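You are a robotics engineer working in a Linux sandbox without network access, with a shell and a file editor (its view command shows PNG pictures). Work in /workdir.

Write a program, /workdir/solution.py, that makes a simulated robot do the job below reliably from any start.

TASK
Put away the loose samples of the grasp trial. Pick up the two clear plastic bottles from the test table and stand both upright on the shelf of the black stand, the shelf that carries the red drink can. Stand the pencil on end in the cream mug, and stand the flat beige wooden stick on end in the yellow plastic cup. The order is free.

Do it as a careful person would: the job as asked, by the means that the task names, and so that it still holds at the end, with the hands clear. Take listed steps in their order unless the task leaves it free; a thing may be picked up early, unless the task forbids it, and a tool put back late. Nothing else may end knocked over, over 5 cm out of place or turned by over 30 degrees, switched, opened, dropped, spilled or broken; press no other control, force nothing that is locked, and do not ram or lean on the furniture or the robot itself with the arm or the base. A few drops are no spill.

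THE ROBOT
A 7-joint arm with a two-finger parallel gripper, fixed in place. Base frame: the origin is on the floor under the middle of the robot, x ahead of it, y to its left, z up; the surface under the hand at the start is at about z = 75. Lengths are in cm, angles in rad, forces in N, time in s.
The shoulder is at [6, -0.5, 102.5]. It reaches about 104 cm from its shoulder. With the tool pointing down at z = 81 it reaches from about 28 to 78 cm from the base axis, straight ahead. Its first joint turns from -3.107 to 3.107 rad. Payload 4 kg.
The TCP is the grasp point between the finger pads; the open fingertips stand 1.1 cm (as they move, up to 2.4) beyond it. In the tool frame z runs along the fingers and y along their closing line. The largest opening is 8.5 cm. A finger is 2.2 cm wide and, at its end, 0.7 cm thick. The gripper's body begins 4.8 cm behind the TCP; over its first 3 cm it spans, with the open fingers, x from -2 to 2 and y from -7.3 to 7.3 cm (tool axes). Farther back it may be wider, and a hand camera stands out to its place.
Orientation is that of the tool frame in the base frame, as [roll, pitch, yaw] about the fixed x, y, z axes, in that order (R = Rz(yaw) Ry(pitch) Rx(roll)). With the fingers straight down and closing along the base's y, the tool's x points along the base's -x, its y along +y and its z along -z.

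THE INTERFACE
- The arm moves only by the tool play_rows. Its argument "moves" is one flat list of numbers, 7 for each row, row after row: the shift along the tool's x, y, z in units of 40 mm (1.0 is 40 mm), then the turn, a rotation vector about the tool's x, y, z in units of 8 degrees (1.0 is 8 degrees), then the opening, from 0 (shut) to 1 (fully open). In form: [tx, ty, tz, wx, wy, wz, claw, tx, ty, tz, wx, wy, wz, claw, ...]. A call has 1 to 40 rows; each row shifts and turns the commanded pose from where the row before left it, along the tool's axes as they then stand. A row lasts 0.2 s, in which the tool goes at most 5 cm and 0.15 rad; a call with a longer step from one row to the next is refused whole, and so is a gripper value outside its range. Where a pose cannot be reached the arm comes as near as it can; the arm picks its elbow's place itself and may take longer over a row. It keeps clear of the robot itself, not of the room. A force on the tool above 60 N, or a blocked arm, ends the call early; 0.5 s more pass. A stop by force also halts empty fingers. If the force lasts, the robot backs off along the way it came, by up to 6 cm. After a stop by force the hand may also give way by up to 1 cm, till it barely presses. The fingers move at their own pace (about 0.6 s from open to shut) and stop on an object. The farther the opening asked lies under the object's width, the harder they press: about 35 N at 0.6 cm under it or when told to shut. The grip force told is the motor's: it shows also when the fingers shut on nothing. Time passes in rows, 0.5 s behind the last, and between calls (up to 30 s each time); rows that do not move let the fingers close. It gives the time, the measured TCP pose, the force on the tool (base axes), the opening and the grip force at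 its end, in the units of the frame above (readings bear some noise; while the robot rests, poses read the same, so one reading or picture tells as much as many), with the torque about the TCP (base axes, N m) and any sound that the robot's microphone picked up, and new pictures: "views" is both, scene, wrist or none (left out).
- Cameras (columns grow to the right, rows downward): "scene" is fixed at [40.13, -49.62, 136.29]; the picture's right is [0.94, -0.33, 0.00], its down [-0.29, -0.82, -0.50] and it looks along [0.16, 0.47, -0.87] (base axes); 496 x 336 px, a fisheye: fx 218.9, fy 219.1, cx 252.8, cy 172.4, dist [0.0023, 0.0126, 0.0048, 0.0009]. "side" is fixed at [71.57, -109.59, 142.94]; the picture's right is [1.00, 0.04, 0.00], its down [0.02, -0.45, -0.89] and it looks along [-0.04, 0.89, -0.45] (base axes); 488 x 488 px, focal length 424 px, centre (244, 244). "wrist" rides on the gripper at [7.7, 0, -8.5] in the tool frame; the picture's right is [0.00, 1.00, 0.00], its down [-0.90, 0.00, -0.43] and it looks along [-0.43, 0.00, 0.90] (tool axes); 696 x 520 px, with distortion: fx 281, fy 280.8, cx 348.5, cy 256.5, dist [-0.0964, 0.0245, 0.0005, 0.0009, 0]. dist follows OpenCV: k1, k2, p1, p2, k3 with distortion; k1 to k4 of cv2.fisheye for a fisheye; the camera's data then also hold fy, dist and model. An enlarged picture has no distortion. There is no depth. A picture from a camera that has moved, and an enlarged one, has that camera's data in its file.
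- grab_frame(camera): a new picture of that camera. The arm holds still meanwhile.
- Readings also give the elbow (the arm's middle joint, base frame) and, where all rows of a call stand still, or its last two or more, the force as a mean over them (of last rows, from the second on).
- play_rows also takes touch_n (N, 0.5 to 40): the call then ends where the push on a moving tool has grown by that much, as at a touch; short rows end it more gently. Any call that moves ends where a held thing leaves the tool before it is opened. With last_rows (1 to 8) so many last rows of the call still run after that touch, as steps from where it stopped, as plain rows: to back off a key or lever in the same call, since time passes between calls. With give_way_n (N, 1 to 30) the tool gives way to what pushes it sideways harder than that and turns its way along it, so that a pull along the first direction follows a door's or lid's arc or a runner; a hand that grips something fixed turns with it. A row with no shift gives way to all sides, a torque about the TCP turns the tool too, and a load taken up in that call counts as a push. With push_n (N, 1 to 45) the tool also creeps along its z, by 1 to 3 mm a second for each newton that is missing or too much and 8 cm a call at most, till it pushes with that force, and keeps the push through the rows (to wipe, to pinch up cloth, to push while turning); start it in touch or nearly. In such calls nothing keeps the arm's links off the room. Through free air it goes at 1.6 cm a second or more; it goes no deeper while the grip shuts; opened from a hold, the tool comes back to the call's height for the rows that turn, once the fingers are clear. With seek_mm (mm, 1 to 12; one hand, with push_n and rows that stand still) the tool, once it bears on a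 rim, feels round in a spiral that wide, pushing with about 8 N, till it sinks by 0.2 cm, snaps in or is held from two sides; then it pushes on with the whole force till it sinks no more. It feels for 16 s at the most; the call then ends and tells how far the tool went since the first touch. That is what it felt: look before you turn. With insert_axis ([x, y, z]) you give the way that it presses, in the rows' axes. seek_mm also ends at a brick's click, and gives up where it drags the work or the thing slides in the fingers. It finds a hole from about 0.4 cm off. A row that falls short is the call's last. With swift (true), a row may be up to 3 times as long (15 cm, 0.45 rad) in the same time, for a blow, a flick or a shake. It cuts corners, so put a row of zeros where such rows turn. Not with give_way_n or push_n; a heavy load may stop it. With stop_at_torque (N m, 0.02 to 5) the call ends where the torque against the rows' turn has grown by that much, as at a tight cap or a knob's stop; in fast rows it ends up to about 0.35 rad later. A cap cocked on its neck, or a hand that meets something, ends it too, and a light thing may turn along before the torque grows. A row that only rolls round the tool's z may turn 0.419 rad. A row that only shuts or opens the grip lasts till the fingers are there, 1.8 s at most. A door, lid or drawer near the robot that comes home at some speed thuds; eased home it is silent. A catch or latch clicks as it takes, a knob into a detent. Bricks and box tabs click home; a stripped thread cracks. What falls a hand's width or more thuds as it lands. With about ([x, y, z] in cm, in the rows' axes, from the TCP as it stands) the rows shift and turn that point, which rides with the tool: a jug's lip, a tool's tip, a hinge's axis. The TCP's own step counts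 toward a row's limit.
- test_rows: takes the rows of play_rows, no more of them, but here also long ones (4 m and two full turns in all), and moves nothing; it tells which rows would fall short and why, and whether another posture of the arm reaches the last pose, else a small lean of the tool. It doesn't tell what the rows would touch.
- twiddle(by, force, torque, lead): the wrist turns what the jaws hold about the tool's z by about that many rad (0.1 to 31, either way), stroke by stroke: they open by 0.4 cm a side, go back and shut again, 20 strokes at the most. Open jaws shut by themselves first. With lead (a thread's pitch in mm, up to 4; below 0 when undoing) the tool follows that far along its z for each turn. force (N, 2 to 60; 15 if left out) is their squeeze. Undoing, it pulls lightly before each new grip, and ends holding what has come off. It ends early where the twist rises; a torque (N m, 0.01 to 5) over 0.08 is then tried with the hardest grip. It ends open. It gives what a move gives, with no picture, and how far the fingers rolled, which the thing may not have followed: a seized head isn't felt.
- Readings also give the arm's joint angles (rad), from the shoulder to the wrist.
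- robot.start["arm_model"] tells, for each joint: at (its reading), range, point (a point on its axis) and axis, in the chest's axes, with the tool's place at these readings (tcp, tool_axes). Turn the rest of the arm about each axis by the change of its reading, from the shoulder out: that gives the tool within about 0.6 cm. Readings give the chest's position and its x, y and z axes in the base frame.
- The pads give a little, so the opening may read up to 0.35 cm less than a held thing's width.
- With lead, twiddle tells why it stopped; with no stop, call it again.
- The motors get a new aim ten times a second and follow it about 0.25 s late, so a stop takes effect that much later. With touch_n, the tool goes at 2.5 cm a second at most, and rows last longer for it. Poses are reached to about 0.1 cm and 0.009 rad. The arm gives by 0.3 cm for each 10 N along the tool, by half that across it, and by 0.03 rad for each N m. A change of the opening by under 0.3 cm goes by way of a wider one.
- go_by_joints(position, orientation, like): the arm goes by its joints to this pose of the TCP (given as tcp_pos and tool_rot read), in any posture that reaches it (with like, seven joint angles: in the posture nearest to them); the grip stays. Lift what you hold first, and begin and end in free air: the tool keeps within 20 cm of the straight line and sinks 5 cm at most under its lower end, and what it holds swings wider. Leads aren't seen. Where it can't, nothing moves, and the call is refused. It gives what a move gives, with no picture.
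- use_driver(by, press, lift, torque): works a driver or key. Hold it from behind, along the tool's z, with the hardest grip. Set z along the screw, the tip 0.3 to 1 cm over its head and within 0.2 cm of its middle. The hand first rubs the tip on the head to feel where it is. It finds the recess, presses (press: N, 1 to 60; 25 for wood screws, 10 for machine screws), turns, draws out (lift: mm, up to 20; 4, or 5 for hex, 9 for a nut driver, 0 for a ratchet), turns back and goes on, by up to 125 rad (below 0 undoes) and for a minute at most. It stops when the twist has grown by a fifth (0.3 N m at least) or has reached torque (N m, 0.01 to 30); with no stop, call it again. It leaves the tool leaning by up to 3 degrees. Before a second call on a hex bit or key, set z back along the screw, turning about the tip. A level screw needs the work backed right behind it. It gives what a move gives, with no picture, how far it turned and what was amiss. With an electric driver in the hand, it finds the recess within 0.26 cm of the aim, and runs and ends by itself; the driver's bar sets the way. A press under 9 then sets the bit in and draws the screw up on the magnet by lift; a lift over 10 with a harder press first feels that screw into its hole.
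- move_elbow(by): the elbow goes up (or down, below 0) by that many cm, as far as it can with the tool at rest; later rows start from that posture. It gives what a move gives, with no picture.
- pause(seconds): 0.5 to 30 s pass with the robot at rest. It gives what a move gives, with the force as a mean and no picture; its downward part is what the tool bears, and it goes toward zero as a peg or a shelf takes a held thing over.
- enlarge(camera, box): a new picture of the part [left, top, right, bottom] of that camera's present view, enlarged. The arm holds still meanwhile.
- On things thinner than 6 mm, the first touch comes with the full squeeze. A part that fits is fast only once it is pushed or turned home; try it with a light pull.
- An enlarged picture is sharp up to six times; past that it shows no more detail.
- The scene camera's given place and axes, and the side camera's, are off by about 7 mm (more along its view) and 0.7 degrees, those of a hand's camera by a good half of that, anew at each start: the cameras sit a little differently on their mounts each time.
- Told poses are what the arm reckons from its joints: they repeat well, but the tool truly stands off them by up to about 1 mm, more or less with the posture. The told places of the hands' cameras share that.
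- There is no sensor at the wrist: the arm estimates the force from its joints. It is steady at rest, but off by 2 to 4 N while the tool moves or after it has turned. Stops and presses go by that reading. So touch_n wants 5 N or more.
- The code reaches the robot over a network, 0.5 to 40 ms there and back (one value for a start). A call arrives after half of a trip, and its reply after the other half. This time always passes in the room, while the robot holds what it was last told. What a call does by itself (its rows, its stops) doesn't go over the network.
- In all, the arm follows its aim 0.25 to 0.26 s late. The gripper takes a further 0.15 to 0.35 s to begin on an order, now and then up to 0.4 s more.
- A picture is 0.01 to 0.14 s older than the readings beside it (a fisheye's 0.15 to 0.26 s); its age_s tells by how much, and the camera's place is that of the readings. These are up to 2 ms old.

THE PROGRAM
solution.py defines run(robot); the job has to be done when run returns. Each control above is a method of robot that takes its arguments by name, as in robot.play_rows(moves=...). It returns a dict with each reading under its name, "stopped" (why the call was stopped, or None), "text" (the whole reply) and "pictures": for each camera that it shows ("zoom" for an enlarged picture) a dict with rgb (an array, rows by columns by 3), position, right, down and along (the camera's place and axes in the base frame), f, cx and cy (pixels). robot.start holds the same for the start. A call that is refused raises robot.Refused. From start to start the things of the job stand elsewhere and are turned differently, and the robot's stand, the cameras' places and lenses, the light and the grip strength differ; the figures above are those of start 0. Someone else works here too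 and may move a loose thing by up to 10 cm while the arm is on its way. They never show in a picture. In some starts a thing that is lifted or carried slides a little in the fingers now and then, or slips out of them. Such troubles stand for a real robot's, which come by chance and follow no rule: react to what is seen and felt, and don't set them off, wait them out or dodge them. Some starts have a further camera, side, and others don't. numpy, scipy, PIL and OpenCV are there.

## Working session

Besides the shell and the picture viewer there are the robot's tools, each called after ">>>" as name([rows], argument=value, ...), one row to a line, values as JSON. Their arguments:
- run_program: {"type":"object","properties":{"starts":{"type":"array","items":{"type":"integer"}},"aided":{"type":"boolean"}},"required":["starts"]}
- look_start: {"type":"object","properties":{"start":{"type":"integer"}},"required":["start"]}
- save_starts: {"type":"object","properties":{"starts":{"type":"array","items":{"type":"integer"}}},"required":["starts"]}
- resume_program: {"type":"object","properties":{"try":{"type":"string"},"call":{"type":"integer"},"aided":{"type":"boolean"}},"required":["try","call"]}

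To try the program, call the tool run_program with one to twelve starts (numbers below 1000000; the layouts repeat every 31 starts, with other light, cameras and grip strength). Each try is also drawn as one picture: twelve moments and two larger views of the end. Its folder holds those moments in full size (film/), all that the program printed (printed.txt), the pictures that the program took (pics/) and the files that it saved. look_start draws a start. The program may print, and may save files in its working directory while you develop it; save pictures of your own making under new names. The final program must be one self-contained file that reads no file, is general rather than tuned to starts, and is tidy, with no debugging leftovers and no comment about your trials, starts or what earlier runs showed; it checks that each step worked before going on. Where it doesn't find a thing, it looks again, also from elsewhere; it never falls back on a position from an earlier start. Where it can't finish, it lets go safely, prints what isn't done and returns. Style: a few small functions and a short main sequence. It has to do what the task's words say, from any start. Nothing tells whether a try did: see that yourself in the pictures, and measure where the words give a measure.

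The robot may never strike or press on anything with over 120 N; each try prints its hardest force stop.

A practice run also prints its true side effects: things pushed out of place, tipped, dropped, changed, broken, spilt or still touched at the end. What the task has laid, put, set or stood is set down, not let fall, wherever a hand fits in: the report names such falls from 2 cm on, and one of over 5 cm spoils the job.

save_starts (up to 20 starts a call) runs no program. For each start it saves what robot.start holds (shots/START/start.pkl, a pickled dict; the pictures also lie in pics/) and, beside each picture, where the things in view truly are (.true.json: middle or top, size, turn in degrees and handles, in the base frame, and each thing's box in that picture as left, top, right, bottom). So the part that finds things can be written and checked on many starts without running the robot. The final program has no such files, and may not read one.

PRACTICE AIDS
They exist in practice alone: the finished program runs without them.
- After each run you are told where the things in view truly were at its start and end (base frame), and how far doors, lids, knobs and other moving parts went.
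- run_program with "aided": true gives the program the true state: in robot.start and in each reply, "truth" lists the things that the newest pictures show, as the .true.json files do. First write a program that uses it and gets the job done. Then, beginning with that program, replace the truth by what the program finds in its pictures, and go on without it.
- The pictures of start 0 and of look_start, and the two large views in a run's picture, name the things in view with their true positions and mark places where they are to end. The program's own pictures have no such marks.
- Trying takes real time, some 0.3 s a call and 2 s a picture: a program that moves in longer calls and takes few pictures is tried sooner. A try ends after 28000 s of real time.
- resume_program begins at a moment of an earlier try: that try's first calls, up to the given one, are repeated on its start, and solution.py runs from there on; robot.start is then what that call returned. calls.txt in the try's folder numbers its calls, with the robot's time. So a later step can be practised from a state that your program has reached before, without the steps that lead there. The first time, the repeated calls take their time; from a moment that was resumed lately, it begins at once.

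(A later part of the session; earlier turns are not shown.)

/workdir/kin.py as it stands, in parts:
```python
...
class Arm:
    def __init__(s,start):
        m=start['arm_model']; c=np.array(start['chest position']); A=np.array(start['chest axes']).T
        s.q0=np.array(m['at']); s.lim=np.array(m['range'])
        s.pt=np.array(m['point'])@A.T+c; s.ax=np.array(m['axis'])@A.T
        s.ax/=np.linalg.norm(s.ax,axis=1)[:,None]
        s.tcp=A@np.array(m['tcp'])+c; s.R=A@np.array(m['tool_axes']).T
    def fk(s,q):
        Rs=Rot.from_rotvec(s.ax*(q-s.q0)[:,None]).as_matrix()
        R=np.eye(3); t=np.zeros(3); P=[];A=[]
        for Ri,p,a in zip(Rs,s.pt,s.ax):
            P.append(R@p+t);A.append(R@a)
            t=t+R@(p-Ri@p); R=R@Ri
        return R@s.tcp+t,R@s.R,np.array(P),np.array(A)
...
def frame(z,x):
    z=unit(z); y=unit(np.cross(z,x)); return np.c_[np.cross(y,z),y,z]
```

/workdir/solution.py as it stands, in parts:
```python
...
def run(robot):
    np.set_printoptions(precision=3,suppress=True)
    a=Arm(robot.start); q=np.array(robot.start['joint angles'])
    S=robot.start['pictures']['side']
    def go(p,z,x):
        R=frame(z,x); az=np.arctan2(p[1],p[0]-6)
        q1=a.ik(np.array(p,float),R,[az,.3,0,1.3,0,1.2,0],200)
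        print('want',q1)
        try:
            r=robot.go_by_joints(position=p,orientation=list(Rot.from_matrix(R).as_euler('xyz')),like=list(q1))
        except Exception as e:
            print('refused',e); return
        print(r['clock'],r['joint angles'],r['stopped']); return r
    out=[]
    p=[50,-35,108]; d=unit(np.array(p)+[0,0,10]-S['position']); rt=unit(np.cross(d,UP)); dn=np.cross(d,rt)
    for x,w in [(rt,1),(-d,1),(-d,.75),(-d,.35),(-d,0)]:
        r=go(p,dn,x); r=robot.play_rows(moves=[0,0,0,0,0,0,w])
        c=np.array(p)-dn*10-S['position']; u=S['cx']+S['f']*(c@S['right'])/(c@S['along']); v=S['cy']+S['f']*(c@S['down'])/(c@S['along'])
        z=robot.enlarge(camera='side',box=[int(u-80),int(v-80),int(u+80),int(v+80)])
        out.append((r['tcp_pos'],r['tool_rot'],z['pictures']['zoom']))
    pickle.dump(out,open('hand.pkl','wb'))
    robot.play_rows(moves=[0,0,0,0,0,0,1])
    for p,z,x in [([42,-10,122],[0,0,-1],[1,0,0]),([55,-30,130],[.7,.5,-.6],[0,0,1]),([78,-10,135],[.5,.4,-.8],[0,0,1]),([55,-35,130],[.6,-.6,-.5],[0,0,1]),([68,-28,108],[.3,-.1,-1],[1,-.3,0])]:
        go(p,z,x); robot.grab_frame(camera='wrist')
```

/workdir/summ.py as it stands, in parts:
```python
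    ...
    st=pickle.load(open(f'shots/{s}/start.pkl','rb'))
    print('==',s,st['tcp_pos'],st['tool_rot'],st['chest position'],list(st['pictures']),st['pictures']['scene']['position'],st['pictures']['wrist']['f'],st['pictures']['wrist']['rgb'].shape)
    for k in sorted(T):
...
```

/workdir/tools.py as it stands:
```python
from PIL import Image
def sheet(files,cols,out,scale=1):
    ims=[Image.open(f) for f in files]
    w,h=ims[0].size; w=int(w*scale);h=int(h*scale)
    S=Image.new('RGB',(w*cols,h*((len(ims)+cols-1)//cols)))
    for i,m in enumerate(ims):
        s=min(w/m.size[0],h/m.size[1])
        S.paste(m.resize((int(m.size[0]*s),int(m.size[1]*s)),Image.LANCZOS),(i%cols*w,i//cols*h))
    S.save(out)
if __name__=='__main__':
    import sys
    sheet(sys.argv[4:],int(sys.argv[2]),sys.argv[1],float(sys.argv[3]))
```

```bash
cd /workdir; ls runs/004_start0/ runs/004_start0/pics | head -40; python3 - <<'E'
import pickle,numpy as np,cv2
from kin import *
H=pickle.load(open('runs/004_start0/hand.pkl','rb'))
out=[]
for i,(p,e,c) in enumerate(H):
    R=Rot.from_euler('xyz',e).as_matrix(); ax=R[:,0] if i==0 else R[:,1]
    s=16; w=13 if i==0 else 10
    u,v=np.meshgrid(np.arange(-w,w,1/s),np.arange(-26,6,1/s))
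    P=np.array(p)+u[...,None]*ax+v[...,None]*R[:,2]-c['position']
    x=c['cx']+c['f']*(P@c['right'])/(P@c['along']); y=c['cy']+c['f']*(P@c['down'])/(P@c['along'])
    im=cv2.remap(c['rgb'],x.astype('f4'),y.astype('f4'),cv2.INTER_CUBIC)
    im=(255*(im/255)**.6).astype('u1')
    for k in range(-26,27,2):
        col=(255,0,0) if k%10==0 else (0,160,255)
        if -w<=k<w: im[::3,(k+w)*s]=col
        if k<6: im[(k+26)*s,::3]=col
    out.append(im)
print(c['rgb'].shape)
cv2.imwrite('pics/hand.png',np.hstack(out)[...,::-1])
E
python3 tools.py pics/a.png 2 1.3 $(ls runs/004_start0/pics/*wrist.png | tail -4)
```

```text
runs/004_start0/:
calls.txt
film
film.png
hand.pkl
pics
printed.txt
solution.py

runs/004_start0/pics:
000_scene.json
000_scene.png
000_side.json
000_side.png
000_wrist.json
000_wrist.png
004_zoom.json
004_zoom.png
008_zoom.json
008_zoom.png
011_zoom.json
011_zoom.png
014_zoom.json
014_zoom.png
018_zoom.json
018_zoom.png
022_wrist.json
022_wrist.png
024_wrist.json
024_wrist.png
025_wrist.json
025_wrist.png
028_wrist.json
028_wrist.png
030_wrist.json
030_wrist.png
(488, 488, 3)
```

View /workdir/pics/hand.png

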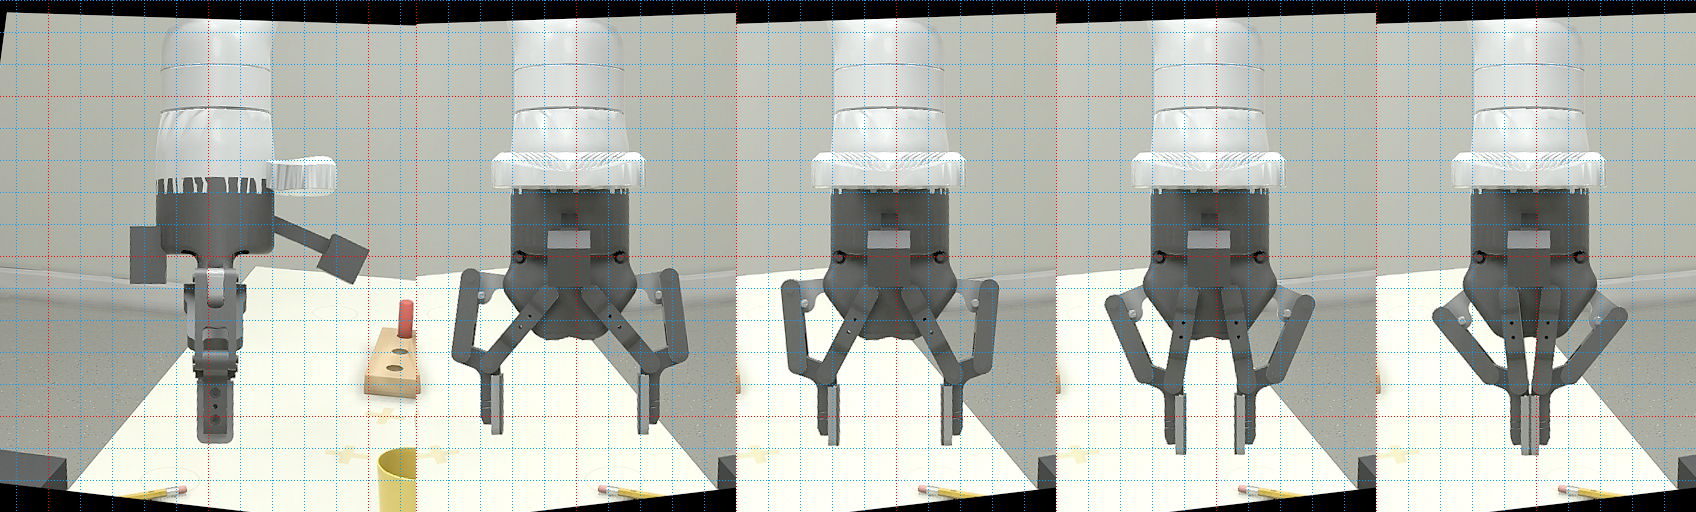

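View /workdir/pics/a.png

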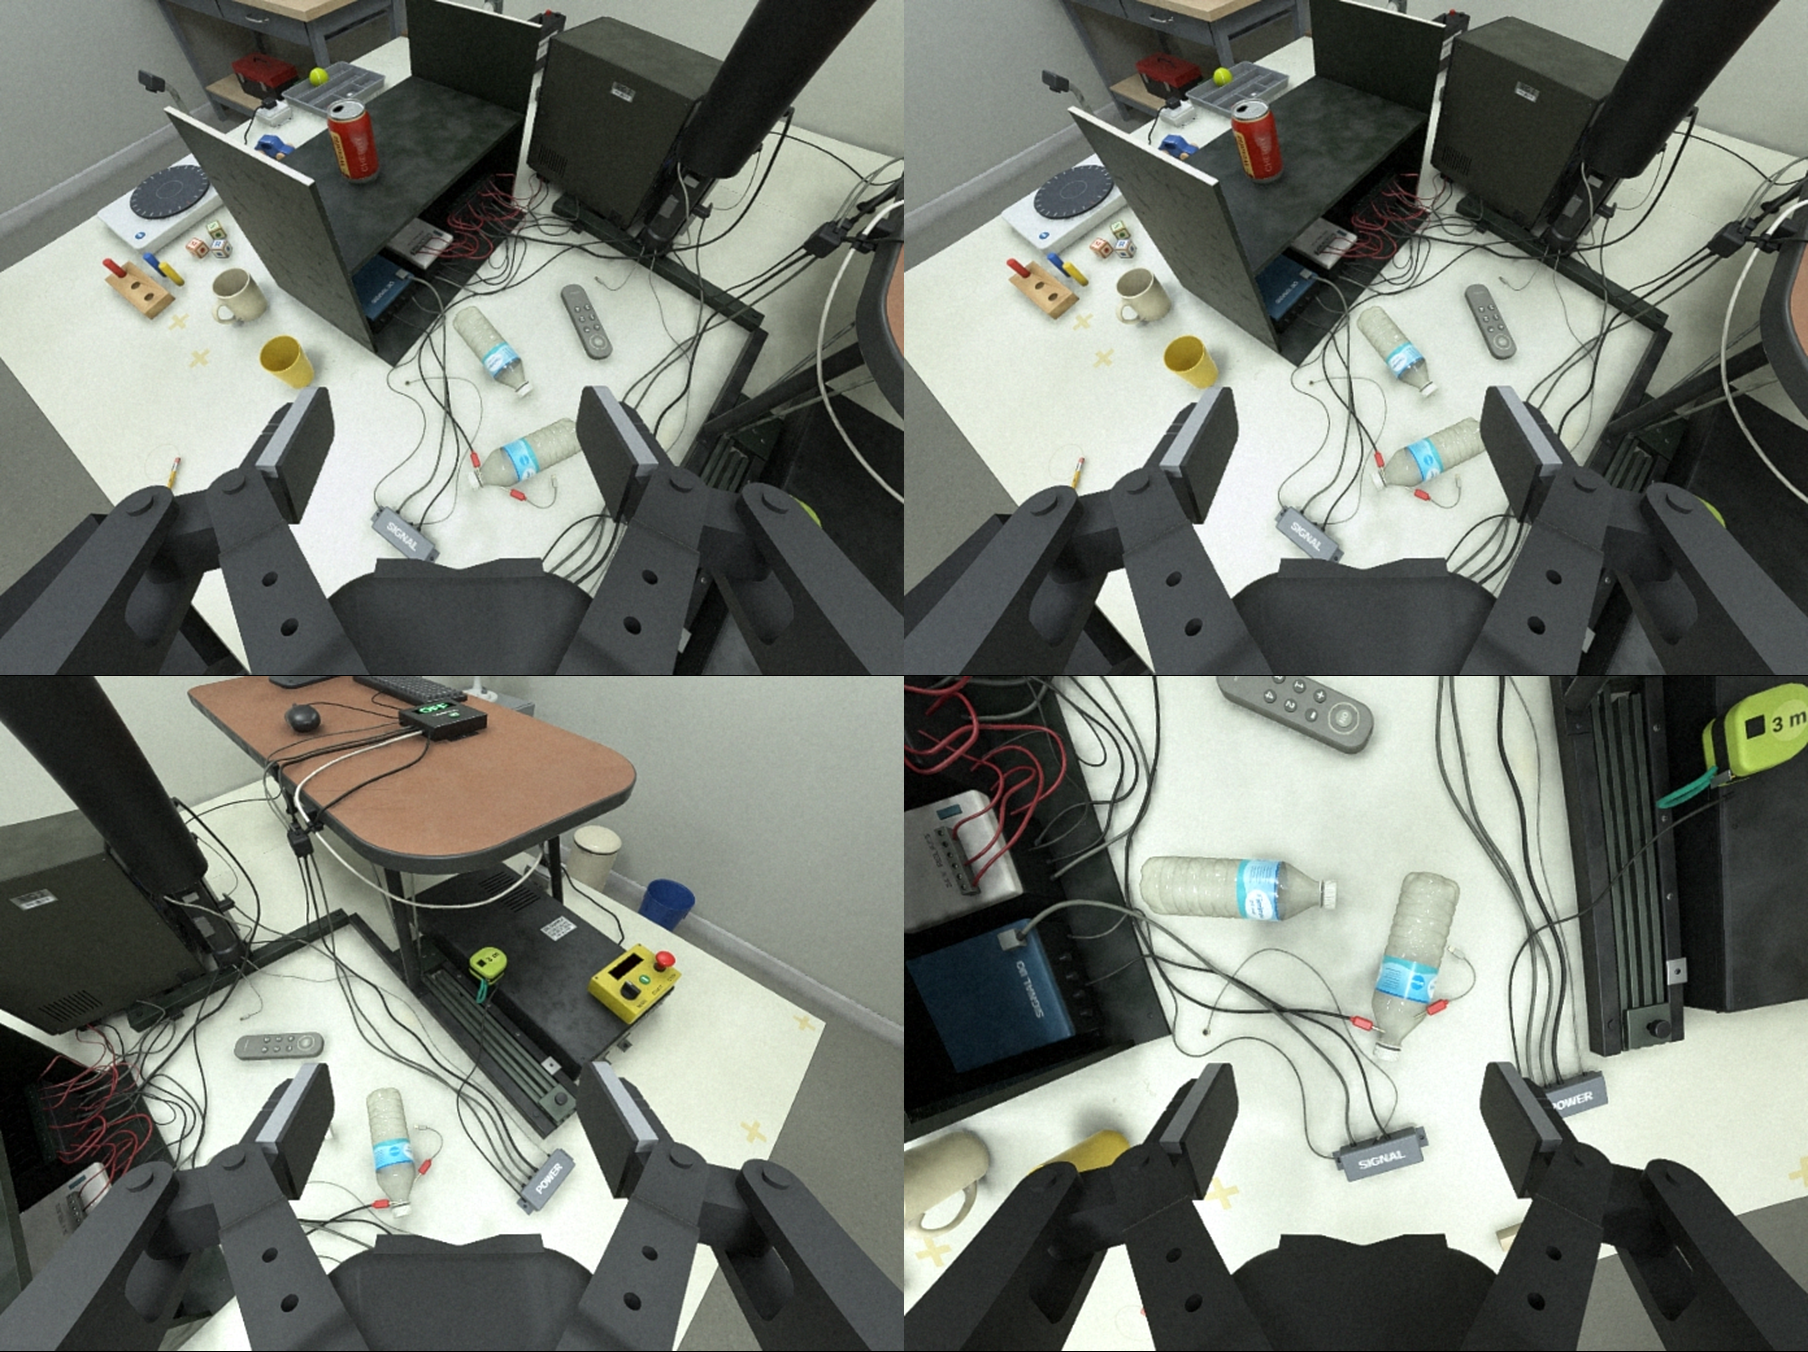

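```bash
cd /workdir; cat > cam.py <<'E'
import json,cv2,numpy as np
def load(path):
    c=json.load(open(path.replace('.png','.json')))
    for k in ('position','right','down','along'): c[k]=np.array(c[k])
    c['rgb']=cv2.imread(path)[...,::-1].copy(); return c
def project(c,P):
    P=np.asarray(P,float)-c['position']; z=np.maximum(P@c['along'],1e-3)
    x,y=P@c['right']/z,P@c['down']/z
    k1,k2,p1,p2=c.get('dist',[0]*5)[:4]; r2=x*x+y*y; s=1+k1*r2+k2*r2*r2
    return np.stack([c['cx']+c['f']*(x*s+2*p1*x*y+p2*(r2+2*x*x)),c['cy']+c.get('fy',c['f'])*(y*s+p1*(r2+2*y*y)+2*p2*x*y)],-1)
def ray(c,uv):
    K=np.array([[c['f'],0,c['cx']],[0,c.get('fy',c['f']),c['cy']],[0,0,1]])
    x,y=cv2.undistortPoints(np.array([[uv]],float),K,np.array(c.get('dist',[0]*5),float))[0,0]
    d=x*c['right']+y*c['down']+c['along']; return d/np.linalg.norm(d)
def at(c,uv,z):
    d=ray(c,uv); return c['position']+d*(z-c['position'][2])/d[2]
def tri(obs):
    A=0;b=0
    for c,uv in obs:
        d=ray(c,uv);M=np.eye(3)-np.outer(d,d);A=A+M;b=b+M@c['position']
    return np.linalg.solve(A,b)
def ortho(c,z,x0,x1,y0,y1,s=.1):
    Y,X=np.meshgrid(np.arange(y1,y0,-s),np.arange(x1,x0,-s))
    m=project(c,np.stack([X,Y,X*0+z],-1)).astype('f4')
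    return cv2.remap(c['rgb'],m[...,0],m[...,1],cv2.INTER_LINEAR)
E
python3 - <<'E'
from cam import *
np.set_printoptions(precision=1,suppress=True)
c=load('runs/004_start0/pics/024_wrist.png')
s=1.3
for n,uv,z in [('wall front top',(311,181),116.3),('wall back top',(167,109),116.3),('shelf front near',(353,275),100.6),('shelf front far',(521,112),100.6),('shelf back far',(411,76),100.6),('can top',(346,108),112.8),('can foot',(362,181),100.6),('base corner',(391,366),75),('wall foot front',(370,350),75.5),('far wall front top',(545,23),116.3),('remote',(585,320),76.5),('pc corner',(660,230),78),('rail',(760,325),77)]:
    print(n,at(c,np.array(uv)/s,z))
d=load('runs/004_start0/pics/028_wrist.png'); sd=load('shots/0/pics/000_side.png')
for z in (105,110,115,120):
    print(z,[at(d,np.array([u,v-676])/s,z)[:2] for u,v in [(300,790),(350,838),(420,858),(520,835),(630,785)]],[at(sd,uv,z)[:2] for uv in [(316,300),(314,480),(400,254)]])
print([at(d,np.array([u,v-676])/s,z) for u,v,z in [(547,1136,75),(410,990,75),(575,1060,82),(487,965,85),(630,985,88),(410,905,105)]])
E
```

```text
wall front top [ 71.    0.2 116.3]
wall back top [ 70.6  29.8 116.3]
shelf front near [ 71.3  -0.8 100.6]
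shelf front far [123.1   1.4 100.6]
shelf back far [122.2  30.1 100.6]
can top [ 88.2  13.3 112.8]
can foot [ 87.4  12.5 100.6]
base corner [70.4 -3.8 75. ]
wall foot front [70.5  1.8 75.5]
far wall front top [124.9   0.3 116.3]
remote [101.9 -30.7  76.5]
pc corner [136.3 -35.   78. ]
rail [123.5 -63.3  77. ]
105 [array([134.2, -66.5]), array([109.6, -62.8]), array([ 95.7, -67.4]), array([ 88.4, -85.2]), array([  85. , -120.4])] [array([ 80.5, -53.3]), array([ 77.1, -83.5]), array([ 98.2, -37.1])]
110 [array([122.8, -61.8]), array([101.7, -58.6]), array([ 89.7, -62.6]), array([ 83.5, -77.9]), array([  80.5, -108.2])] [array([ 79.4, -60.7]), array([ 76.4, -87. ]), array([ 94.7, -46.6])]
115 [array([111.5, -57.1]), array([ 93.8, -54.4]), array([ 83.7, -57.7]), array([ 78.5, -70.6]), array([ 76., -96.])] [array([ 78.2, -68.1]), array([ 75.6, -90.4]), array([ 91.2, -56.2])]
120 [array([100.2, -52.4]), array([ 85.9, -50.2]), array([ 77.8, -52.9]), array([ 73.5, -63.3]), array([ 71.6, -83.8])] [array([ 77. , -75.6]), array([ 74.9, -93.8]), array([ 87.7, -65.8])]
[array([ 52.9, -56.6,  75. ]), array([ 94.7, -60.7,  75. ]), array([ 57.6, -68.5,  82. ]), array([ 82.2, -71.6,  85. ]), array([ 58.5, -85.2,  88. ]), array([ 87.7, -58.3, 105. ])]
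```

```bash
cd /workdir; python3 - <<'E'
from cam import *
np.set_printoptions(precision=1,suppress=True)
def fray(c,uv):
    K=np.array([[c['f'],0,c['cx']],[0,c['fy'],c['cy']],[0,0,1]])
    x,y=cv2.fisheye.undistortPoints(np.array([[uv]],float),K,np.array(c['dist'],float))[0,0]
    d=x*c['right']+y*c['down']+c['along']; return c['position']+d*(0-c['position'][1])/d[1]
c=load('shots/8/pics/000_scene.png')
for uv in [(1592,432),(1537,410),(1553,460),(1553,520),(1570,620),(1560,520)]: print(fray(c,(uv[0]-1488,uv[1]-336)))
E
mkdir -p parts; cat > parts/a_motion.py <<'E'
"""Put away the grasp samples: bottles onto the shelf, pencil into the mug, stick into the cup.

Lengths are in cm and poses are 4x4 matrices in the base frame. A sample's own frame has its
origin in its middle and its z along its length, towards the end that is to be on top.
"""
from collections import namedtuple

import cv2
import numpy as np
from scipy import ndimage, optimize
from scipy.sparse.csgraph import shortest_path
from scipy.spatial.transform import Rotation

UP = np.array([0.0, 0.0, 1.0])
TABLE = 75.0

Sample = namedtuple("Sample", "name length width height")
Vessel = namedtuple("Vessel", "name height radius foot_radius floor")
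BOTTLE = Sample("bottle", 20.3, 6.4, 6.2)
PENCIL = Sample("pencil", 15.7, 0.85, 0.9)
STICK = Sample("stick", 14.6, 2.2, 1.8)
MUG = Vessel("mug", 9.5, 3.9, 3.7, 1.0)
CUP = Vessel("cup", 10.0, 3.6, 2.7, 0.7)
SHELF, WALL_TOP, STAND_DEPTH, STAND_LENGTH = TABLE + 25.6, TABLE + 41.3, 30.0, 52.2
CAN_HEIGHT, CAN_RADIUS = 12.2, 3.3

UPPER_ARM, FOREARM, HAND, FULL_OPENING = 42.07, 31.44, 30.95, 8.5

# An obstacle: a rectangle with a rounded margin, solid from the floor up to its top.
Prism = namedtuple("Prism", "centre top radius heading half", defaults=(0.0, 0.0, (0.0, 0.0)))


class Setback(Exception):
    """A step did not work out, so that the state of things has to be looked at anew."""


# ---------------------------------------------------------------- geometry

def unit(v):
    return v / np.linalg.norm(v, axis=-1, keepdims=True)


def pose(position=(0, 0, 0), z=UP, x=(1, 0, 0)):
    """The pose with this z axis, and its x axis as near as can be to the one given."""
    z = unit(np.asarray(z, float))
    y = unit(np.cross(z, x))
    return np.vstack([np.column_stack([np.cross(y, z), y, z, position]), [0, 0, 0, 1]])


def turn(axis, degrees):
    result = np.eye(4)
    result[:3, :3] = Rotation.from_euler(axis, degrees, degrees=True).as_matrix()
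    return result


def shift(x=0.0, y=0.0, z=0.0):
    result = np.eye(4)
    result[:3, 3] = x, y, z
    return result


def apply(frame, points):
    return np.asarray(points) @ frame[:3, :3].T + frame[:3, 3]


def distance(prism, points):
    """How far the points are outside the prism (below zero inside it)."""
    offset = points[..., 0] - prism.centre[0] + 1j * (points[..., 1] - prism.centre[1])
    offset = offset * np.exp(-1j * prism.heading)
    beyond = abs(offset.real) - prism.half[0], abs(offset.imag) - prism.half[1]

    def combined(a, b):
        return np.hypot(a.clip(0), b.clip(0)) + np.maximum(a, b).clip(None, 0)
    return combined(combined(*beyond) - prism.radius, points[..., 2] - prism.top)


def fingertip(opening):
    """How far the fingertips stand beyond the TCP."""
    return np.interp(opening, [0, 3, 5, 6.4, FULL_OPENING], [2.4, 2.35, 2.1, 1.8, 1.1])


def hand_balls(opening, sample=None, in_hand=None):
    """Balls (x, y, z, radius in the tool frame) that cover the hand and what it holds."""
    half, tip = opening / 2, fingertip(opening)
    balls = [(8.1, 0, -9.8, 2), (-4.1, 0, -10.1, 2.3)] + [(0, 0, -z, 4) for z in range(8, 29, 4)]
    for side in (-1, 1):
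        balls += [(0, side * (half + 0.4), tip - 1, 1.2), (0, side * (half + 0.5), tip - 3, 1.3),
                  (0, side * (half + 1.6), tip - 5, 1.8), (0, side * 5, -7.5, 2.2),
                  (5.7, side * 2.7, -15, 2.5)]
    if sample:
        reach = (sample.length - sample.width / 2) / 2
        balls += [(*apply(in_hand, UP * z), sample.width / 2)
                  for z in np.linspace(-reach, reach, 7)]
    return np.array(balls)


# ---------------------------------------------------------------- planning

class Planner:
    """Chooses postures and paths of the arm that keep clear of obstacles."""

    SWIVELS = np.radians(np.arange(-75, 76, 15))

    def __init__(self, start):
        joints = np.array(start["arm_model"]["point"]) + start["chest position"]
        self.shoulder = np.append(joints[0, :2], joints[1, 2])
        self.low, self.high = np.array(start["arm_model"]["range"]).T
        self.mast = Prism(self.shoulder - (20, 0, 0), 200, 13)
        self.random = np.random.default_rng(0)

    def forward(self, q):
        """Elbow, wrist, TCP and tool axes for each row of joint angles."""
        upper = Rotation.from_euler("ZYZ", q[:, :3] * (1, 1, -1))
        fore = upper * Rotation.from_euler("Y", q[:, 3:4])
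        axes = (fore * Rotation.from_euler("ZYZ", q[:, 4:] * (-1, 1, -1) + UP * np.pi)).as_matrix()
        elbow = self.shoulder + upper.apply(UP) * UPPER_ARM
        wrist = elbow + fore.apply(UP) * FOREARM
        return elbow, wrist, wrist + axes[:, :, 2] * HAND, axes

    def postures(self, poses):
        """Joint angles for each pose, by elbow swivel and wrist flip; nan when out of reach."""
        poses = poses[:, None]
        wrist = poses[..., :3, 3] - poses[..., :3, 2] * HAND - self.shoulder
        span = np.linalg.norm(wrist, axis=-1, keepdims=True)
        along = (span ** 2 + UPPER_ARM ** 2 - FOREARM ** 2) / (2 * span)
        left = unit(np.cross(UP, wrist))
        out = (np.cos(self.SWIVELS)[:, None] * np.cross(wrist / span, left)
               + np.sin(self.SWIVELS)[:, None] * left)
        elbow = wrist / span * along + out * np.sqrt((UPPER_ARM ** 2 - along ** 2).clip(0))
        hinge = np.cross(out, wrist / span)
        upper, fore = (np.stack([np.cross(hinge, z), hinge, z], -1)
                       for z in (unit(elbow), unit(wrist - elbow)))

        def angles(m):
            return np.stack([np.arctan2(m[..., 1, 2], m[..., 0, 2]),
                             np.arccos(m[..., 2, 2].clip(-1, 1)),
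                             np.arctan2(m[..., 2, 1], -m[..., 2, 0])], -1)
        bend = np.arccos((upper[..., 2] * fore[..., 2]).sum(-1, keepdims=True).clip(-1, 1))
        hand = angles(fore.swapaxes(-1, -2) @ poses[..., :3, :3]) * (-1, 1, -1) + UP * np.pi
        q = np.concatenate([angles(upper) * (1, 1, -1), bend, hand], -1)
        q = np.concatenate([q, q * (1, 1, 1, 1, 1, -1, 1) + (0, 0, 0, 0, np.pi, 0, np.pi)], 1)
        return np.where(span < UPPER_ARM + FOREARM, (q + np.pi) % (2 * np.pi) - np.pi, np.nan)

    def clearance(self, q, balls, obstacles):
        """For each posture, the least gap between the robot and the obstacles or itself."""
        elbow, wrist, tcp, axes = self.forward(q)
        steps = np.linspace(0, 1, 7)[:, None]
        forearm = elbow[:, None] + steps * (wrist - elbow)[:, None]
        upper_arm = self.shoulder + (1.4 * steps - 0.4) * (elbow - self.shoulder)[:, None]
        points = np.concatenate([tcp[:, None] + balls[:, :3] @ axes.swapaxes(1, 2), forearm], 1)
        radii = np.append(balls[:, 3], np.linspace(7, 6, 7))
        gaps = [(distance(prism, points) - radii).min(1) for prism in [self.mast, *obstacles]]
        gaps.append(np.linalg.norm(upper_arm - tcp[:, None], axis=2).min(1) - 18)
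        gaps.append((distance(Prism(self.shoulder, self.shoulder[2] + 8, 6), points) - radii).min(1))
        bulky = np.append(balls[:, 2] < -7, np.ones(7, bool))
        gaps.append((points[:, bulky, 2] - radii[bulky]).min(1) - TABLE - 2)
        return np.min(gaps, axis=0)

    def rate(self, strokes, balls, obstacles, near):
        """The cost of each stroke (a row of poses), and the best posture to begin it in."""
        strokes = np.array(strokes)
        q = self.postures(strokes.reshape(-1, 4, 4)).reshape(*strokes.shape[:2], -1, 7)
        q = q.swapaxes(1, 2)
        slack = np.minimum(q - self.low, self.high - q).min((2, 3))
        usable = (slack > 0.08) & (abs(np.diff(q, axis=2)).max((2, 3), initial=0) < 1)
        cost = np.full(usable.shape, np.inf)
        if usable.any():
            gap = self.clearance(q[usable].reshape(-1, 7), balls, obstacles)
            gap = gap.reshape(-1, strokes.shape[1]).min(1)
            cost[usable] = np.where(gap > 0.4, 6 / gap.clip(0.4, 6), np.inf)
            cost[usable] += 0.3 / slack[usable].clip(0, 0.5)
            cost[usable] += 0.15 * np.linalg.norm(q[usable][:, 0] - near, axis=1)
            cost += 0.5 * np.tile(self.SWIVELS, 2) ** 2
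        return cost.min(1), q[np.arange(len(q)), cost.argmin(1), 0]

    def path(self, start, goal, balls, obstacles):
        """Postures from start to goal with free straight legs between them (a lazy roadmap)."""
        ends = np.array([start, goal])
        obstacles = [*obstacles, Prism((0, 0), TABLE + 4, 300)]
        end_gaps = self.clearance(ends, balls, obstacles) - 0.3
        end_tcps = self.forward(ends)[2]

        def free(q):
            away = abs(q[:, None] - ends).max(2)
            wanted = (end_gaps + 5 * away).min(1).clip(None, 4)
            tcp = self.forward(q)[2]
            over_table = tcp[:, 0] > min(end_tcps[:, 0].min() - 2, 28)
            return (self.clearance(q, balls, obstacles) > wanted) & over_table

        for spread in (0.25, 0.4, 0.6):
            nodes = start + self.random.random((250, 1)) * (goal - start)
            nodes += self.random.normal(0, spread, nodes.shape)
            nodes = nodes.clip(self.low + 0.15, self.high - 0.15)
            nodes = np.vstack([ends, nodes[free(nodes)]])
            marks = np.hstack([nodes, self.forward(nodes)[2] / 12])
            lengths = np.linalg.norm(marks[:, None] - marks, axis=2) ** 1.1 + 0.1
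            for _ in range(500):
                towards = shortest_path(lengths, indices=1, return_predecessors=True)[1]
                if towards[0] < 0:
                    break
                route = [0]
                while route[-1] != 1:
                    a, b = route[-1], towards[route[-1]]
                    if not free(np.linspace(nodes[a], nodes[b], 50)).all():
                        lengths[a, b] = lengths[b, a] = 0
                        break
                    route.append(b)
                else:
                    return nodes[route]
        raise Setback("no free path for the arm")


# ---------------------------------------------------------------- moving

class Arm:
    """The robot's controls, in terms of poses."""

    def __init__(self, robot):
        self.robot, self.planner = robot, Planner(robot.start)
        self.opening = FULL_OPENING
        self.read(robot.start)

    def read(self, reply):
        self.tool = shift(*reply["tcp_pos"])
        self.tool[:3, :3] = Rotation.from_euler("xyz", reply["tool_rot"]).as_matrix()
        self.joints = np.array(reply["joint angles"])
        self.width = reply["gripper_width"]
        self.force = np.array(reply["contact_force"])
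        return reply["stopped"]

    def grip(self, opening):
        self.opening = opening
        self.read(self.robot.play_rows(moves=[0] * 6 + [opening / FULL_OPENING]))

    def line(self, goal, speed=8.0, **options):
        """Go straight to a pose at about that speed (cm/s); tells why it stopped, if it did."""
        way = goal[:3, 3] - self.tool[:3, 3]
        spin = Rotation.from_matrix(self.tool[:3, :3].T @ goal[:3, :3]).as_rotvec()
        count = min(40, 1 + int(max(np.linalg.norm(way) * 5 / speed, np.linalg.norm(spin) / 0.08)))
        axes = self.tool[:3, :3] @ Rotation.from_rotvec(np.outer(range(count), spin / count)).as_matrix()
        rows = [[*(way @ a / count / 4), *(np.degrees(spin) / count / 8), self.opening / FULL_OPENING]
                for a in axes]
        return self.read(self.robot.play_rows(moves=np.ravel(rows).tolist(), **options))

    def swing(self, start, goal):
        """Go by the joints, in pieces short enough for the tool to keep near its straight line."""
        _, _, tcp, axes = self.planner.forward(np.linspace(start, goal, 11))
        bulge = np.linalg.norm(tcp - np.linspace(tcp[0], tcp[-1], 11), axis=1).max()
        if bulge > 12 or tcp[:, 2].min() < min(tcp[0, 2], tcp[-1, 2]) - 3:
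            self.swing(start, (start + goal) / 2)
            self.swing((start + goal) / 2, goal)
            return
        stopped = self.read(self.robot.go_by_joints(
            position=tcp[-1].tolist(), like=goal.tolist(),
            orientation=Rotation.from_matrix(axes[-1]).as_euler("xyz").tolist()))
        if stopped:
            raise Setback(f"the arm stopped on its way: {stopped}")

    def travel(self, posture, balls, obstacles):
        path = self.planner.path(self.joints, posture, balls, obstacles)
        for start, goal in zip(path, path[1:]):
            self.swing(start, goal)

    def begin(self, strokes, balls, obstacles, penalties=0.0):
        """Travel to the first pose of the best of these strokes, and return its index."""
        costs, postures = self.planner.rate(strokes, balls, obstacles, self.joints)
        best = np.argmin(costs + penalties)
        if not np.isfinite((costs + penalties)[best]):
            raise Setback("no clear posture reaches there")
        self.travel(postures[best], balls, obstacles)
        return best

E
cat > t_kin.py <<'E'
exec(open('parts/a_motion.py').read())
import pickle,kin,time
np.set_printoptions(precision=2,suppress=True)
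st=pickle.load(open('shots/0/start.pkl','rb'))
P=Planner(st); K=kin.Arm(st)
T=pose((60,-20,100),(.3,.2,-1),(1,1,0))
q=P.postures(T[None])[0]
e,w,t,a=P.forward(q); print(abs(t-T[:3,3]).max(),abs(a-T[:3,:3]).max())
for qq in q[::3]:
    p,R,_,_=K.fk(qq); print(qq,p-T[:3,3],abs(R-T[:3,:3]).max())
# bottle reach
for c,yaw in [((69.4,-34.9),149),((69.4,-54.9),149),((83.1,-19.7),-111),((83.1,-39.7),-111),((88.1,-24.7),-111)]:
    B=pose((*c,78.1),(np.cos(np.radians(yaw)),np.sin(np.radians(yaw)),0),-UP)
    print(c)
    for th in (-10,0,10,20,30):
        row=[]
        for ph in (-40,-30,-25,-20,-15,-10,0,10,15,20,25,30,40):
            G=B@turn('z',ph)@turn('y',th)@pose((0,0,0),(1,0,0),UP)
            cost,q=P.rate([[G@shift(z=-10),G]],hand_balls(8.5),[],np.zeros(7))
            row.append(cost[0])
        print(th,np.array(row))
E
python3 t_kin.py
```

```text
[  5.5   0.  148.2]
[ -7.    0.  152.9]
[ -2.8   0.  142.5]
[ -3.4   0.  130.5]
[ -4.6   0.  107.4]
[ -1.8   0.  130.3]
4.263256414560601e-14 7.771561172376096e-16
[-1.14  1.04 -1.62  1.32  0.94  1.41  0.57] [-1.4   0.09  1.11] 0.00023887513370279834
[-0.96  0.66 -0.81  1.32  0.21  1.11  1.04] [-0.66  0.44  0.59] 0.0002246686926945518
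[-0.27  0.58  0.43  1.32 -0.6   1.22  1.61] [ 0.45 -0.13 -0.27] 0.00019555929351044998
[ 0.09  0.9   1.39  1.32 -1.22  1.65  1.95] [ 0.9  -0.86 -0.97] 0.00015979182583658602
[-1.13  0.9  -1.39  1.32 -2.42 -1.28 -2.45] [-1.19  0.25  0.98] 0.0002832593782085002
[-0.77  0.58 -0.43  1.32  3.08 -1.1  -1.9 ] [-0.36  0.26  0.29] 0.00025469379316389595
[-0.08  0.66  0.81  1.32  2.31 -1.34 -1.38] [ 0.68 -0.38 -0.57] 0.0002209446055290165
[ 0.1   1.04  1.62  1.32  1.74 -1.82 -1.15] [ 0.75 -1.17 -1.1 ] 0.00019308026675313172
(69.4, -34.9)
-10 [inf inf inf inf inf inf inf inf inf inf inf inf inf]
0 [inf inf inf inf inf inf inf inf inf inf inf inf inf]
10 [5.55 3.25 2.83 2.56 2.4  2.44 2.46 2.45 2.4  2.56 2.83 3.25 5.64]
20 [6.6  3.47 2.97 2.66 2.47 2.44 2.5  2.44 2.47 2.66 2.96 3.46 6.59]
30 [10.13  4.02  3.3   2.9   2.84  2.81  2.8   2.8   2.83  2.89  3.29  4.01
 10.11]
(69.4, -54.9)
-10 [inf inf inf inf inf inf inf inf inf inf inf inf inf]
0 [inf inf inf inf inf inf inf inf inf inf inf inf inf]
10 [inf inf inf inf inf inf inf inf inf inf inf inf inf]
20 [ inf  inf  inf  inf  inf  inf  inf 3.06 2.87 2.95 3.2  3.67 6.84]
30 [  inf  4.57  3.5   2.95  2.86  2.82  2.88  2.92  2.86  2.91  3.29  4.
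 10.09]
(83.1, -19.7)
-10 [ inf  inf  inf  inf  inf  inf  inf  inf 2.91 2.44 2.72 3.16 5.47]
0 [ inf  inf  inf  inf  inf  inf  inf  inf 2.37 2.37 2.63 3.04 5.16]
10 [ inf  inf  inf  inf  inf  inf  inf  inf 2.3  2.39 2.65 3.07 5.38]
20 [ inf  inf  inf  inf  inf  inf  inf  inf 2.43 2.5  2.8  3.3  6.47]
30 [  inf   inf   inf   inf   inf   inf   inf   inf  3.07  2.77  3.16  3.88
 10.01]
(83.1, -39.7)
-10 [ inf  inf  inf  inf  inf  inf  inf  inf  inf  inf  inf 3.12 5.43]
0 [ inf  inf  inf  inf  inf  inf  inf  inf  inf  inf  inf 3.06 5.1 ]
10 [ inf  inf  inf  inf  inf  inf  inf  inf  inf  inf  inf 3.47 5.36]
20 [ inf  inf  inf  inf  inf  inf  inf  inf  inf  inf  inf  inf 6.44]
30 [inf inf inf inf inf inf inf inf inf inf inf inf inf]
(88.1, -24.7)
-10 [ inf  inf  inf  inf  inf  inf  inf  inf  inf  inf  inf 3.18 5.5 ]
0 [ inf  inf  inf  inf  inf  inf  inf  inf  inf  inf 3.25 3.02 5.15]
10 [ inf  inf  inf  inf  inf  inf  inf  inf  inf  inf 3.19 3.06 5.36]
20 [ inf  inf  inf  inf  inf  inf  inf  inf  inf  inf 5.54 3.32 6.44]
30 [ inf  inf  inf  inf  inf  inf  inf  inf  inf  inf  inf 4.41 9.99]
```

```bash
cd /workdir; python3 - <<'E'
from cam import *
np.set_printoptions(precision=1,suppress=True)
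def fray(c,uv):
    K=np.array([[c['f'],0,c['cx']],[0,c['fy'],c['cy']],[0,0,1]])
    x,y=cv2.fisheye.undistortPoints(np.array([[uv]],float),K,np.array(c['dist'],float))[0,0]
    d=x*c['right']+y*c['down']+c['along']; return d/np.linalg.norm(d)
import cam; cam.ray=fray
c=load('shots/8/pics/000_scene.png'); d=load('shots/6/pics/000_scene.png')
print(cam.tri([(c,(1562-1488,424-336)),(d,(790-496,422-336))]),cam.tri([(c,(1553-1488,473-336)),(d,(804-496,481-336))]))
E
python3 - <<'E'
s=open('/workdir/parts/a_motion.py').read()
s=s.replace('Prism(self.shoulder - (20, 0, 0), 200, 13)','Prism(self.shoulder + (-9, 20, 0), 170, 7)')
s=s.replace('''        return np.min(gaps, axis=0)
''','''        return np.transpose(gaps)
''').replace('the least gap between the robot and the obstacles or itself','the gap to each obstacle, to the robot itself and to the table')
s=s.replace('''            gap = gap.reshape(-1, strokes.shape[1]).min(1)
            cost[usable] = np.where(gap > 0.4, 6 / gap.clip(0.4, 6), np.inf)
''','''            gap = gap.reshape(usable.sum(), strokes.shape[1], -1).min(1)
            cost[usable] = np.where(gap > 0.4, 6 / gap.clip(0.4, 6) - 1, np.inf).sum(1)
''').replace('self.clearance(ends, balls, obstacles) - 0.3','self.clearance(ends, balls, obstacles) - 0.3').replace('''            wanted = (end_gaps + 5 * away).min(1).clip(None, 4)''','''            wanted = (end_gaps + 5 * away[..., None]).min(1).clip(None, 4)''').replace('> wanted) & over_table','> wanted).all(1) & over_table')
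open('/workdir/parts/a_motion.py','w').write(s)
E
cat > parts/aided.py <<'E'

np.set_printoptions(precision=2,suppress=True,linewidth=150)
TRUTH={}
NAMES={'bottle':'water bottle','pencil':'pencil','stick':'wooden spacer','mug':'mug','cup':'plastic cup'}
_read=Arm.read
def true_axis(t):
    y,ti=np.radians(t['yaw']),np.radians(t['tilt'])
    if t['name']=='water bottle': return np.array([np.sin(y)*np.sin(ti),-np.cos(y)*np.sin(ti),np.cos(ti)])
    return np.array([np.cos(y),np.sin(y),0])
def read(self,reply):
    r=_read(self,reply)
    new={}
    for t in reply.get('truth',[]): new.setdefault(t['name'],[]).append(t)
    for n in NAMES.values():
        for t in new.get(n,[]):
            near=np.linalg.norm(t['centre']-self.tool[:3,3])<9
            moved=n in TRUTH and min(np.linalg.norm(np.subtract(t['centre'],o['centre'])) for o in TRUTH[n])>0.3
            if near or moved:
                print('   t=%.1f'%reply['clock'],'' if near else 'MOVED',n,t['centre'],t['yaw'],t['tilt'],t['foot_top_z'],'inhand',apply(np.linalg.inv(self.tool),t['centre']),'w',self.width,reply['gripper_force'],'F',self.force,r or '')
    TRUTH.update(new)
    if r or 'sound' in reply['text'] or 'heard' in reply['text']: print('   STOP',r,[l for l in reply['text'].split('\n') if l.split(':')[0] not in self.robot.start and 'joints allow' not in l])
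    return r
Arm.read=read

def refresh(arm):
    arm.read(arm.robot.play_rows(moves=[0]*6+[arm.opening/FULL_OPENING],views='wrist'))

def obstacles(skip=None):
    c=np.array(TRUTH['black stand'][0]['centre'])[:2]-(96.7,12.5)
    obs=[Prism(c+(70.65,15),WALL_TOP,0,0,(.65,15)),Prism(c+(96.7,15),SHELF,0,0,(26,15)),Prism(c+(107,-84),125,0,0,(30,30)),Prism(c+(82,-86),88,0,0,(30,30)),Prism(c+(88.2,13.3),SHELF+CAN_HEIGHT,3.3)]
    for n in ('mug','plastic cup','water bottle'):
        for t in TRUTH[n]:
            if skip is not None and np.linalg.norm((t['centre']-skip)[:2])<2: continue
            if n=='water bottle' and t['tilt']>45:
                a=true_axis(t); obs.append(Prism(t['centre'],t['centre'][2]+3.2,3.2,np.arctan2(a[1],a[0]),(7,0)))
            else: obs.append(Prism(t['centre'],t['foot_top_z'][1]+(0 if n=='water bottle' else 6),{'mug':5.8,'plastic cup':3.7}.get(n,3.2)))
    return obs

def hold_of(sample,lean,side,at,depth):
    return shift(z=at)@turn('y',lean)@pose(z=(1,0,0),x=side*UP)@shift(z=-depth)

def do_bottle(arm,k):
    refresh(arm)
    for _ in range(3):
        t=min([t for t in TRUTH['water bottle'] if t['centre'][2]<90],key=lambda t:np.hypot(*t['centre'][:2]))
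        B=pose(t['centre'],true_axis(t),-UP)
        opts=[(lean,roll) for lean in (0,10,15) for roll in range(-35,36,5)]
        holds=[hold_of(BOTTLE,l,1,0,np.interp(abs(r),[15,30],[0,.9])) for l,r in opts]
        G=[B@turn('z',r)@h for (l,r),h in zip(opts,holds)]
        i=arm.begin([[g@shift(z=-12),g] for g in G],hand_balls(8.5),obstacles(B[:3,3]),np.array([(r/15)**2+l/15 for l,r in opts]))
        refresh(arm)
        if any(np.linalg.norm(u['centre']-B[:3,3])<.5 for u in TRUTH['water bottle']): break
    print('grasp',opts[i],arm.joints)
    arm.grip(7.8 if abs(opts[i][1])>20 else 8.5)
    arm.line(G[i]@shift(z=-4)); arm.line(G[i],2.5,touch_n=8); print(arm.tool[:3,3]-G[i][:3,3],arm.joints)
    arm.grip(0); arm.line(shift(z=4)@G[i]@shift(z=-9)); refresh(arm)
    hold=holds[i]
    c=np.array(TRUTH['black stand'][0]['centre'])[:2]-(96.7,12.5)+(70.65,0)
    obs=obstacles(arm.tool[:3,3]); S=[];pen=[]
    for a in np.arange(8,32,1.5):
        for d in (5,6.5,8,11):
            spot=np.array([*(c+(a,d)),SHELF+10.15]); gap=min(distance(o,spot[None])[0] for o in obs)-3.2
            if gap<1.5: continue
            for h in range(0,100,10):
                F=shift(*spot)@turn('z',h)@hold
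                S.append([shift(z=5)@F,F,F@shift(z=-5),F@shift(z=-10)]); pen.append(6/min(gap,6)+abs(a-(24,13)[k])*.3)
    j=arm.begin(S,hand_balls(8.5),obs,np.array(pen)) if 0 else None
    cost,q=arm.planner.rate(S,hand_balls(8.5),obs,arm.joints); j=np.argmin(cost+pen); print('place',cost[j],pen[j],S[j][1][:3,3],S[j][1][:3,2],q[j])
    arm.travel(q[j],hand_balls(6.4,BOTTLE,np.linalg.inv(hold)),obs); refresh(arm)
    arm.line(shift(z=1.5)@S[j][1],2.5,touch_n=8); arm.line(shift(z=-1.5)@S[j][1],1,touch_n=8)
    print('touch',arm.tool[:3,3]-S[j][1][:3,3]); refresh(arm)
    arm.grip(8.5); arm.line(S[j][3]); refresh(arm)

def do_stick(arm,sample,vessel):
    arm.begin([[pose((42,-10,115),(0,0,-1),(1,0,0))]],hand_balls(8.5),obstacles()); refresh(arm)
    for _ in range(3):
        t=TRUTH[NAMES[sample.name]][0]
        opts=[(e,l,s) for e in (1,-1) for l in (15,25,35) for s in (-1,1)]
        at=vessel.height+2.2-vessel.floor-sample.length/2
        holds=[hold_of(sample,l,s,at,fingertip(sample.width)-(sample.height/2-.15-1.1*np.sin(np.radians(l)))/np.cos(np.radians(l))) for e,l,s in opts]
        G=[pose((*t['centre'][:2],TABLE+sample.height/2),e*true_axis(t),-UP)@h for (e,l,s),h in zip(opts,holds)]
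        i=arm.begin([[shift(z=10)@g,g] for g in G],hand_balls(5),obstacles(),np.array([abs(l-25)/20+(s>0)*2 for e,l,s in opts]))
        refresh(arm)
        if np.linalg.norm(np.subtract(TRUTH[NAMES[sample.name]][0]['centre'],t['centre']))<.5: break
    print('grasp',opts[i],arm.joints)
    arm.grip(sample.width+2.5)
    arm.line(shift(z=1.5)@G[i]); arm.line(G[i],1,touch_n=6); print(arm.tool[:3,3]-G[i][:3,3],arm.joints)
    arm.grip(0); arm.line(shift(z=12)@G[i]); refresh(arm)
    def centre():
        t=TRUTH[NAMES[vessel.name]][0]; c=np.array(t['centre'])
        return c-1.9*true_axis(t)*(vessel is MUG),c
    for _ in range(3):
        c,c0=centre(); obs=obstacles(c0); S=[]
        for h in range(-180,180,15):
            F=shift(*c[:2],TABLE+vessel.floor+sample.length/2)@turn('z',h)@holds[i]
            S.append([shift(z=13)@F,F,F@shift(z=-7)])
        cost,q=arm.planner.rate(S,hand_balls(5),obs,arm.joints); j=np.argmin(cost); print('place',cost[j],S[j][1][:3,3],S[j][1][:3,2],q[j])
        arm.travel(q[j],hand_balls(2,sample,np.linalg.inv(holds[i])),obstacles()); refresh(arm)
        if np.linalg.norm(centre()[0]-c)<.5: break
    arm.line(shift(z=1.5)@S[j][1],2.5,touch_n=5); arm.line(shift(z=-.5)@S[j][1],1,touch_n=5)
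    print('touch',arm.tool[:3,3]-S[j][1][:3,3]); refresh(arm)
    arm.grip(sample.width+3); arm.line(S[j][2]); arm.grip(8.5); refresh(arm)

def run(robot):
    arm=Arm(robot)
    arm.begin([[pose((55,-25,125),(.7,.4,-.6),UP)]],hand_balls(8.5),obstacles())
    for k in (0,1):
        try: do_bottle(arm,k)
        except Exception as e: print('FAIL',repr(e))
    for s,v in ((PENCIL,MUG),(STICK,CUP)):
        try: do_stick(arm,s,v)
        except Exception as e: print('FAIL',repr(e))
    arm.begin([[pose((42,-10,115),(0,0,-1),(1,0,0))]],hand_balls(8.5),obstacles()); refresh(arm)
E
cat parts/a_motion.py parts/aided.py > solution.py
```

```text
[ -3.5  16.8 154.3] [ -5.9  18.4 140.8]
```

>>> run_program(starts=[0], aided=true)

```text
start 0: the program crashed; ended at 42 s after 21 calls; force stops 0; side effects: bottle broken; bottle is still touched; picture: runs/005_start0/film.png
truly, at the start (base frame, cm): water bottle middle [69.4, -34.9, 78.1], turned -121.0 degrees; black stand shelf top [96.8, 14.8, 100.6], turned -90.0 degrees; water bottle middle [83.1, -19.7, 78.1], turned -21.0 degrees; pencil middle [26.2, 11.1, 75.5], turned -144.0 degrees; mug middle [60.8, 30.3, 79.7], turned -168.0 degrees; black stand middle [96.7, 12.5, 95.7], turned -90.0 degrees; wooden spacer middle [29.6, -44.7, 75.9], turned -88.0 degrees; plastic cup middle [57.7, 9.3, 80.0], turned 91.0 degrees
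truly, at the end (base frame, cm): water bottle middle [60.4, -31.8, 177.1], turned -171.0 degrees; black stand shelf top [96.8, 14.8, 100.6], turned -90.0 degrees; water bottle middle [83.1, -19.7, 78.1], turned -21.0 degrees; pencil middle [26.2, 11.1, 75.5], turned -144.0 degrees; mug middle [60.8, 30.3, 79.7], turned -168.0 degrees; black stand middle [96.7, 12.5, 95.7], turned -90.0 degrees; wooden spacer middle [29.6, -44.7, 75.9], turned -88.0 degrees; plastic cup middle [57.7, 9.3, 80.0], turned 91.0 degrees; bottle cap middle [56.6, -37.9, 170.4], turned -171.0 degrees
1] 
   STOP None ['mean force: [-1.75, 0.5, 1.18]', 'heard: crack']
   t=33.1  water bottle [68.0, -34.1, 90.5] -121.0 90 [86.6, 94.4] inhand [0.02 0.03 0.26] w 4.48 28.4 F [-0.2 -0.5 -2.3] 
   t=33.8  water bottle [68.0, -34.1, 90.5] -121.0 90 [86.6, 94.4] inhand [0.05 0.01 0.26] w 4.48 28.9 F [-0.2 -0.5 -0.6] 
place 3.744616591273308 2.05 [ 98.15   5.   110.75] [ 0.75  0.63 -0.17] [-0.21  1.19  0.    0.29 -1.28  0.94  1.32]
FAIL Refused('it found no way there; nothing moved')
   t=35.0  water bottle [68.0, -34.1, 90.5] -121.0 90 [86.6, 94.4] inhand [0.05 0.01 0.26] w 4.48 28.7 F [-0.3 -0.1 -1.5] 
   t=38.5  water bottle [59.3, -31.4, 161.5] -130.0 156 [150.5, 172.6] inhand [0.08 0.03 0.24] w 4.48 28.6 F [ 1.8 -1.3 -2. ] 
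FAIL Refused('it found no way there; nothing moved')
   t=41.5  water bottle [60.5, -31.9, 177.0] -171.0 133 [166.9, 187.2] inhand [ 0.09 -0.02  0.26] w 4.48 28.1 F [ 1.9 -0.5 -3.9] 
FAIL Refused('it found no way there; nothing moved')
FAIL Refused('it found no way there; nothing moved')
Traceback (most recent call last):
  File "solution.py", line 385, in run
    arm.begin([[pose((42,-10,115),(0,0,-1),(1,0,0))]],hand_balls(8.5),obstacles()); refresh(arm)
    ~~~~~~~~~^^^^^^^^^^^^^^^^^^^^^^^^^^^^^^^^^^^^^^^^^^^^^^^^^^^^^^^^^^^^^^^^^^^^^
  File "solution.py", line 270, in begin
    self.travel(postures[best], balls, obstacles)
    ~~~~~~~~~~~^^^^^^^^^^^^^^^^^^^^^^^^^^^^^^^^^^
  File "solution.py", line 262, in travel
    self.swing(start, goal)
    ~~~~~~~~~~^^^^^^^^^^^^^
  File "solution.py", line 250, in swing
    self.swing(start, (start + goal) / 2)
    ~~~~~~~~~~^^^^^^^^^^^^^^^^^^^^^^^^^^^
  File "solution.py", line 253, in swing
    stopped = self.read(self.robot.go_by_joints(
                        ~~~~~~~~~~~~~~~~~~~~~~~^
Refused: it found no way there; nothing moved
```

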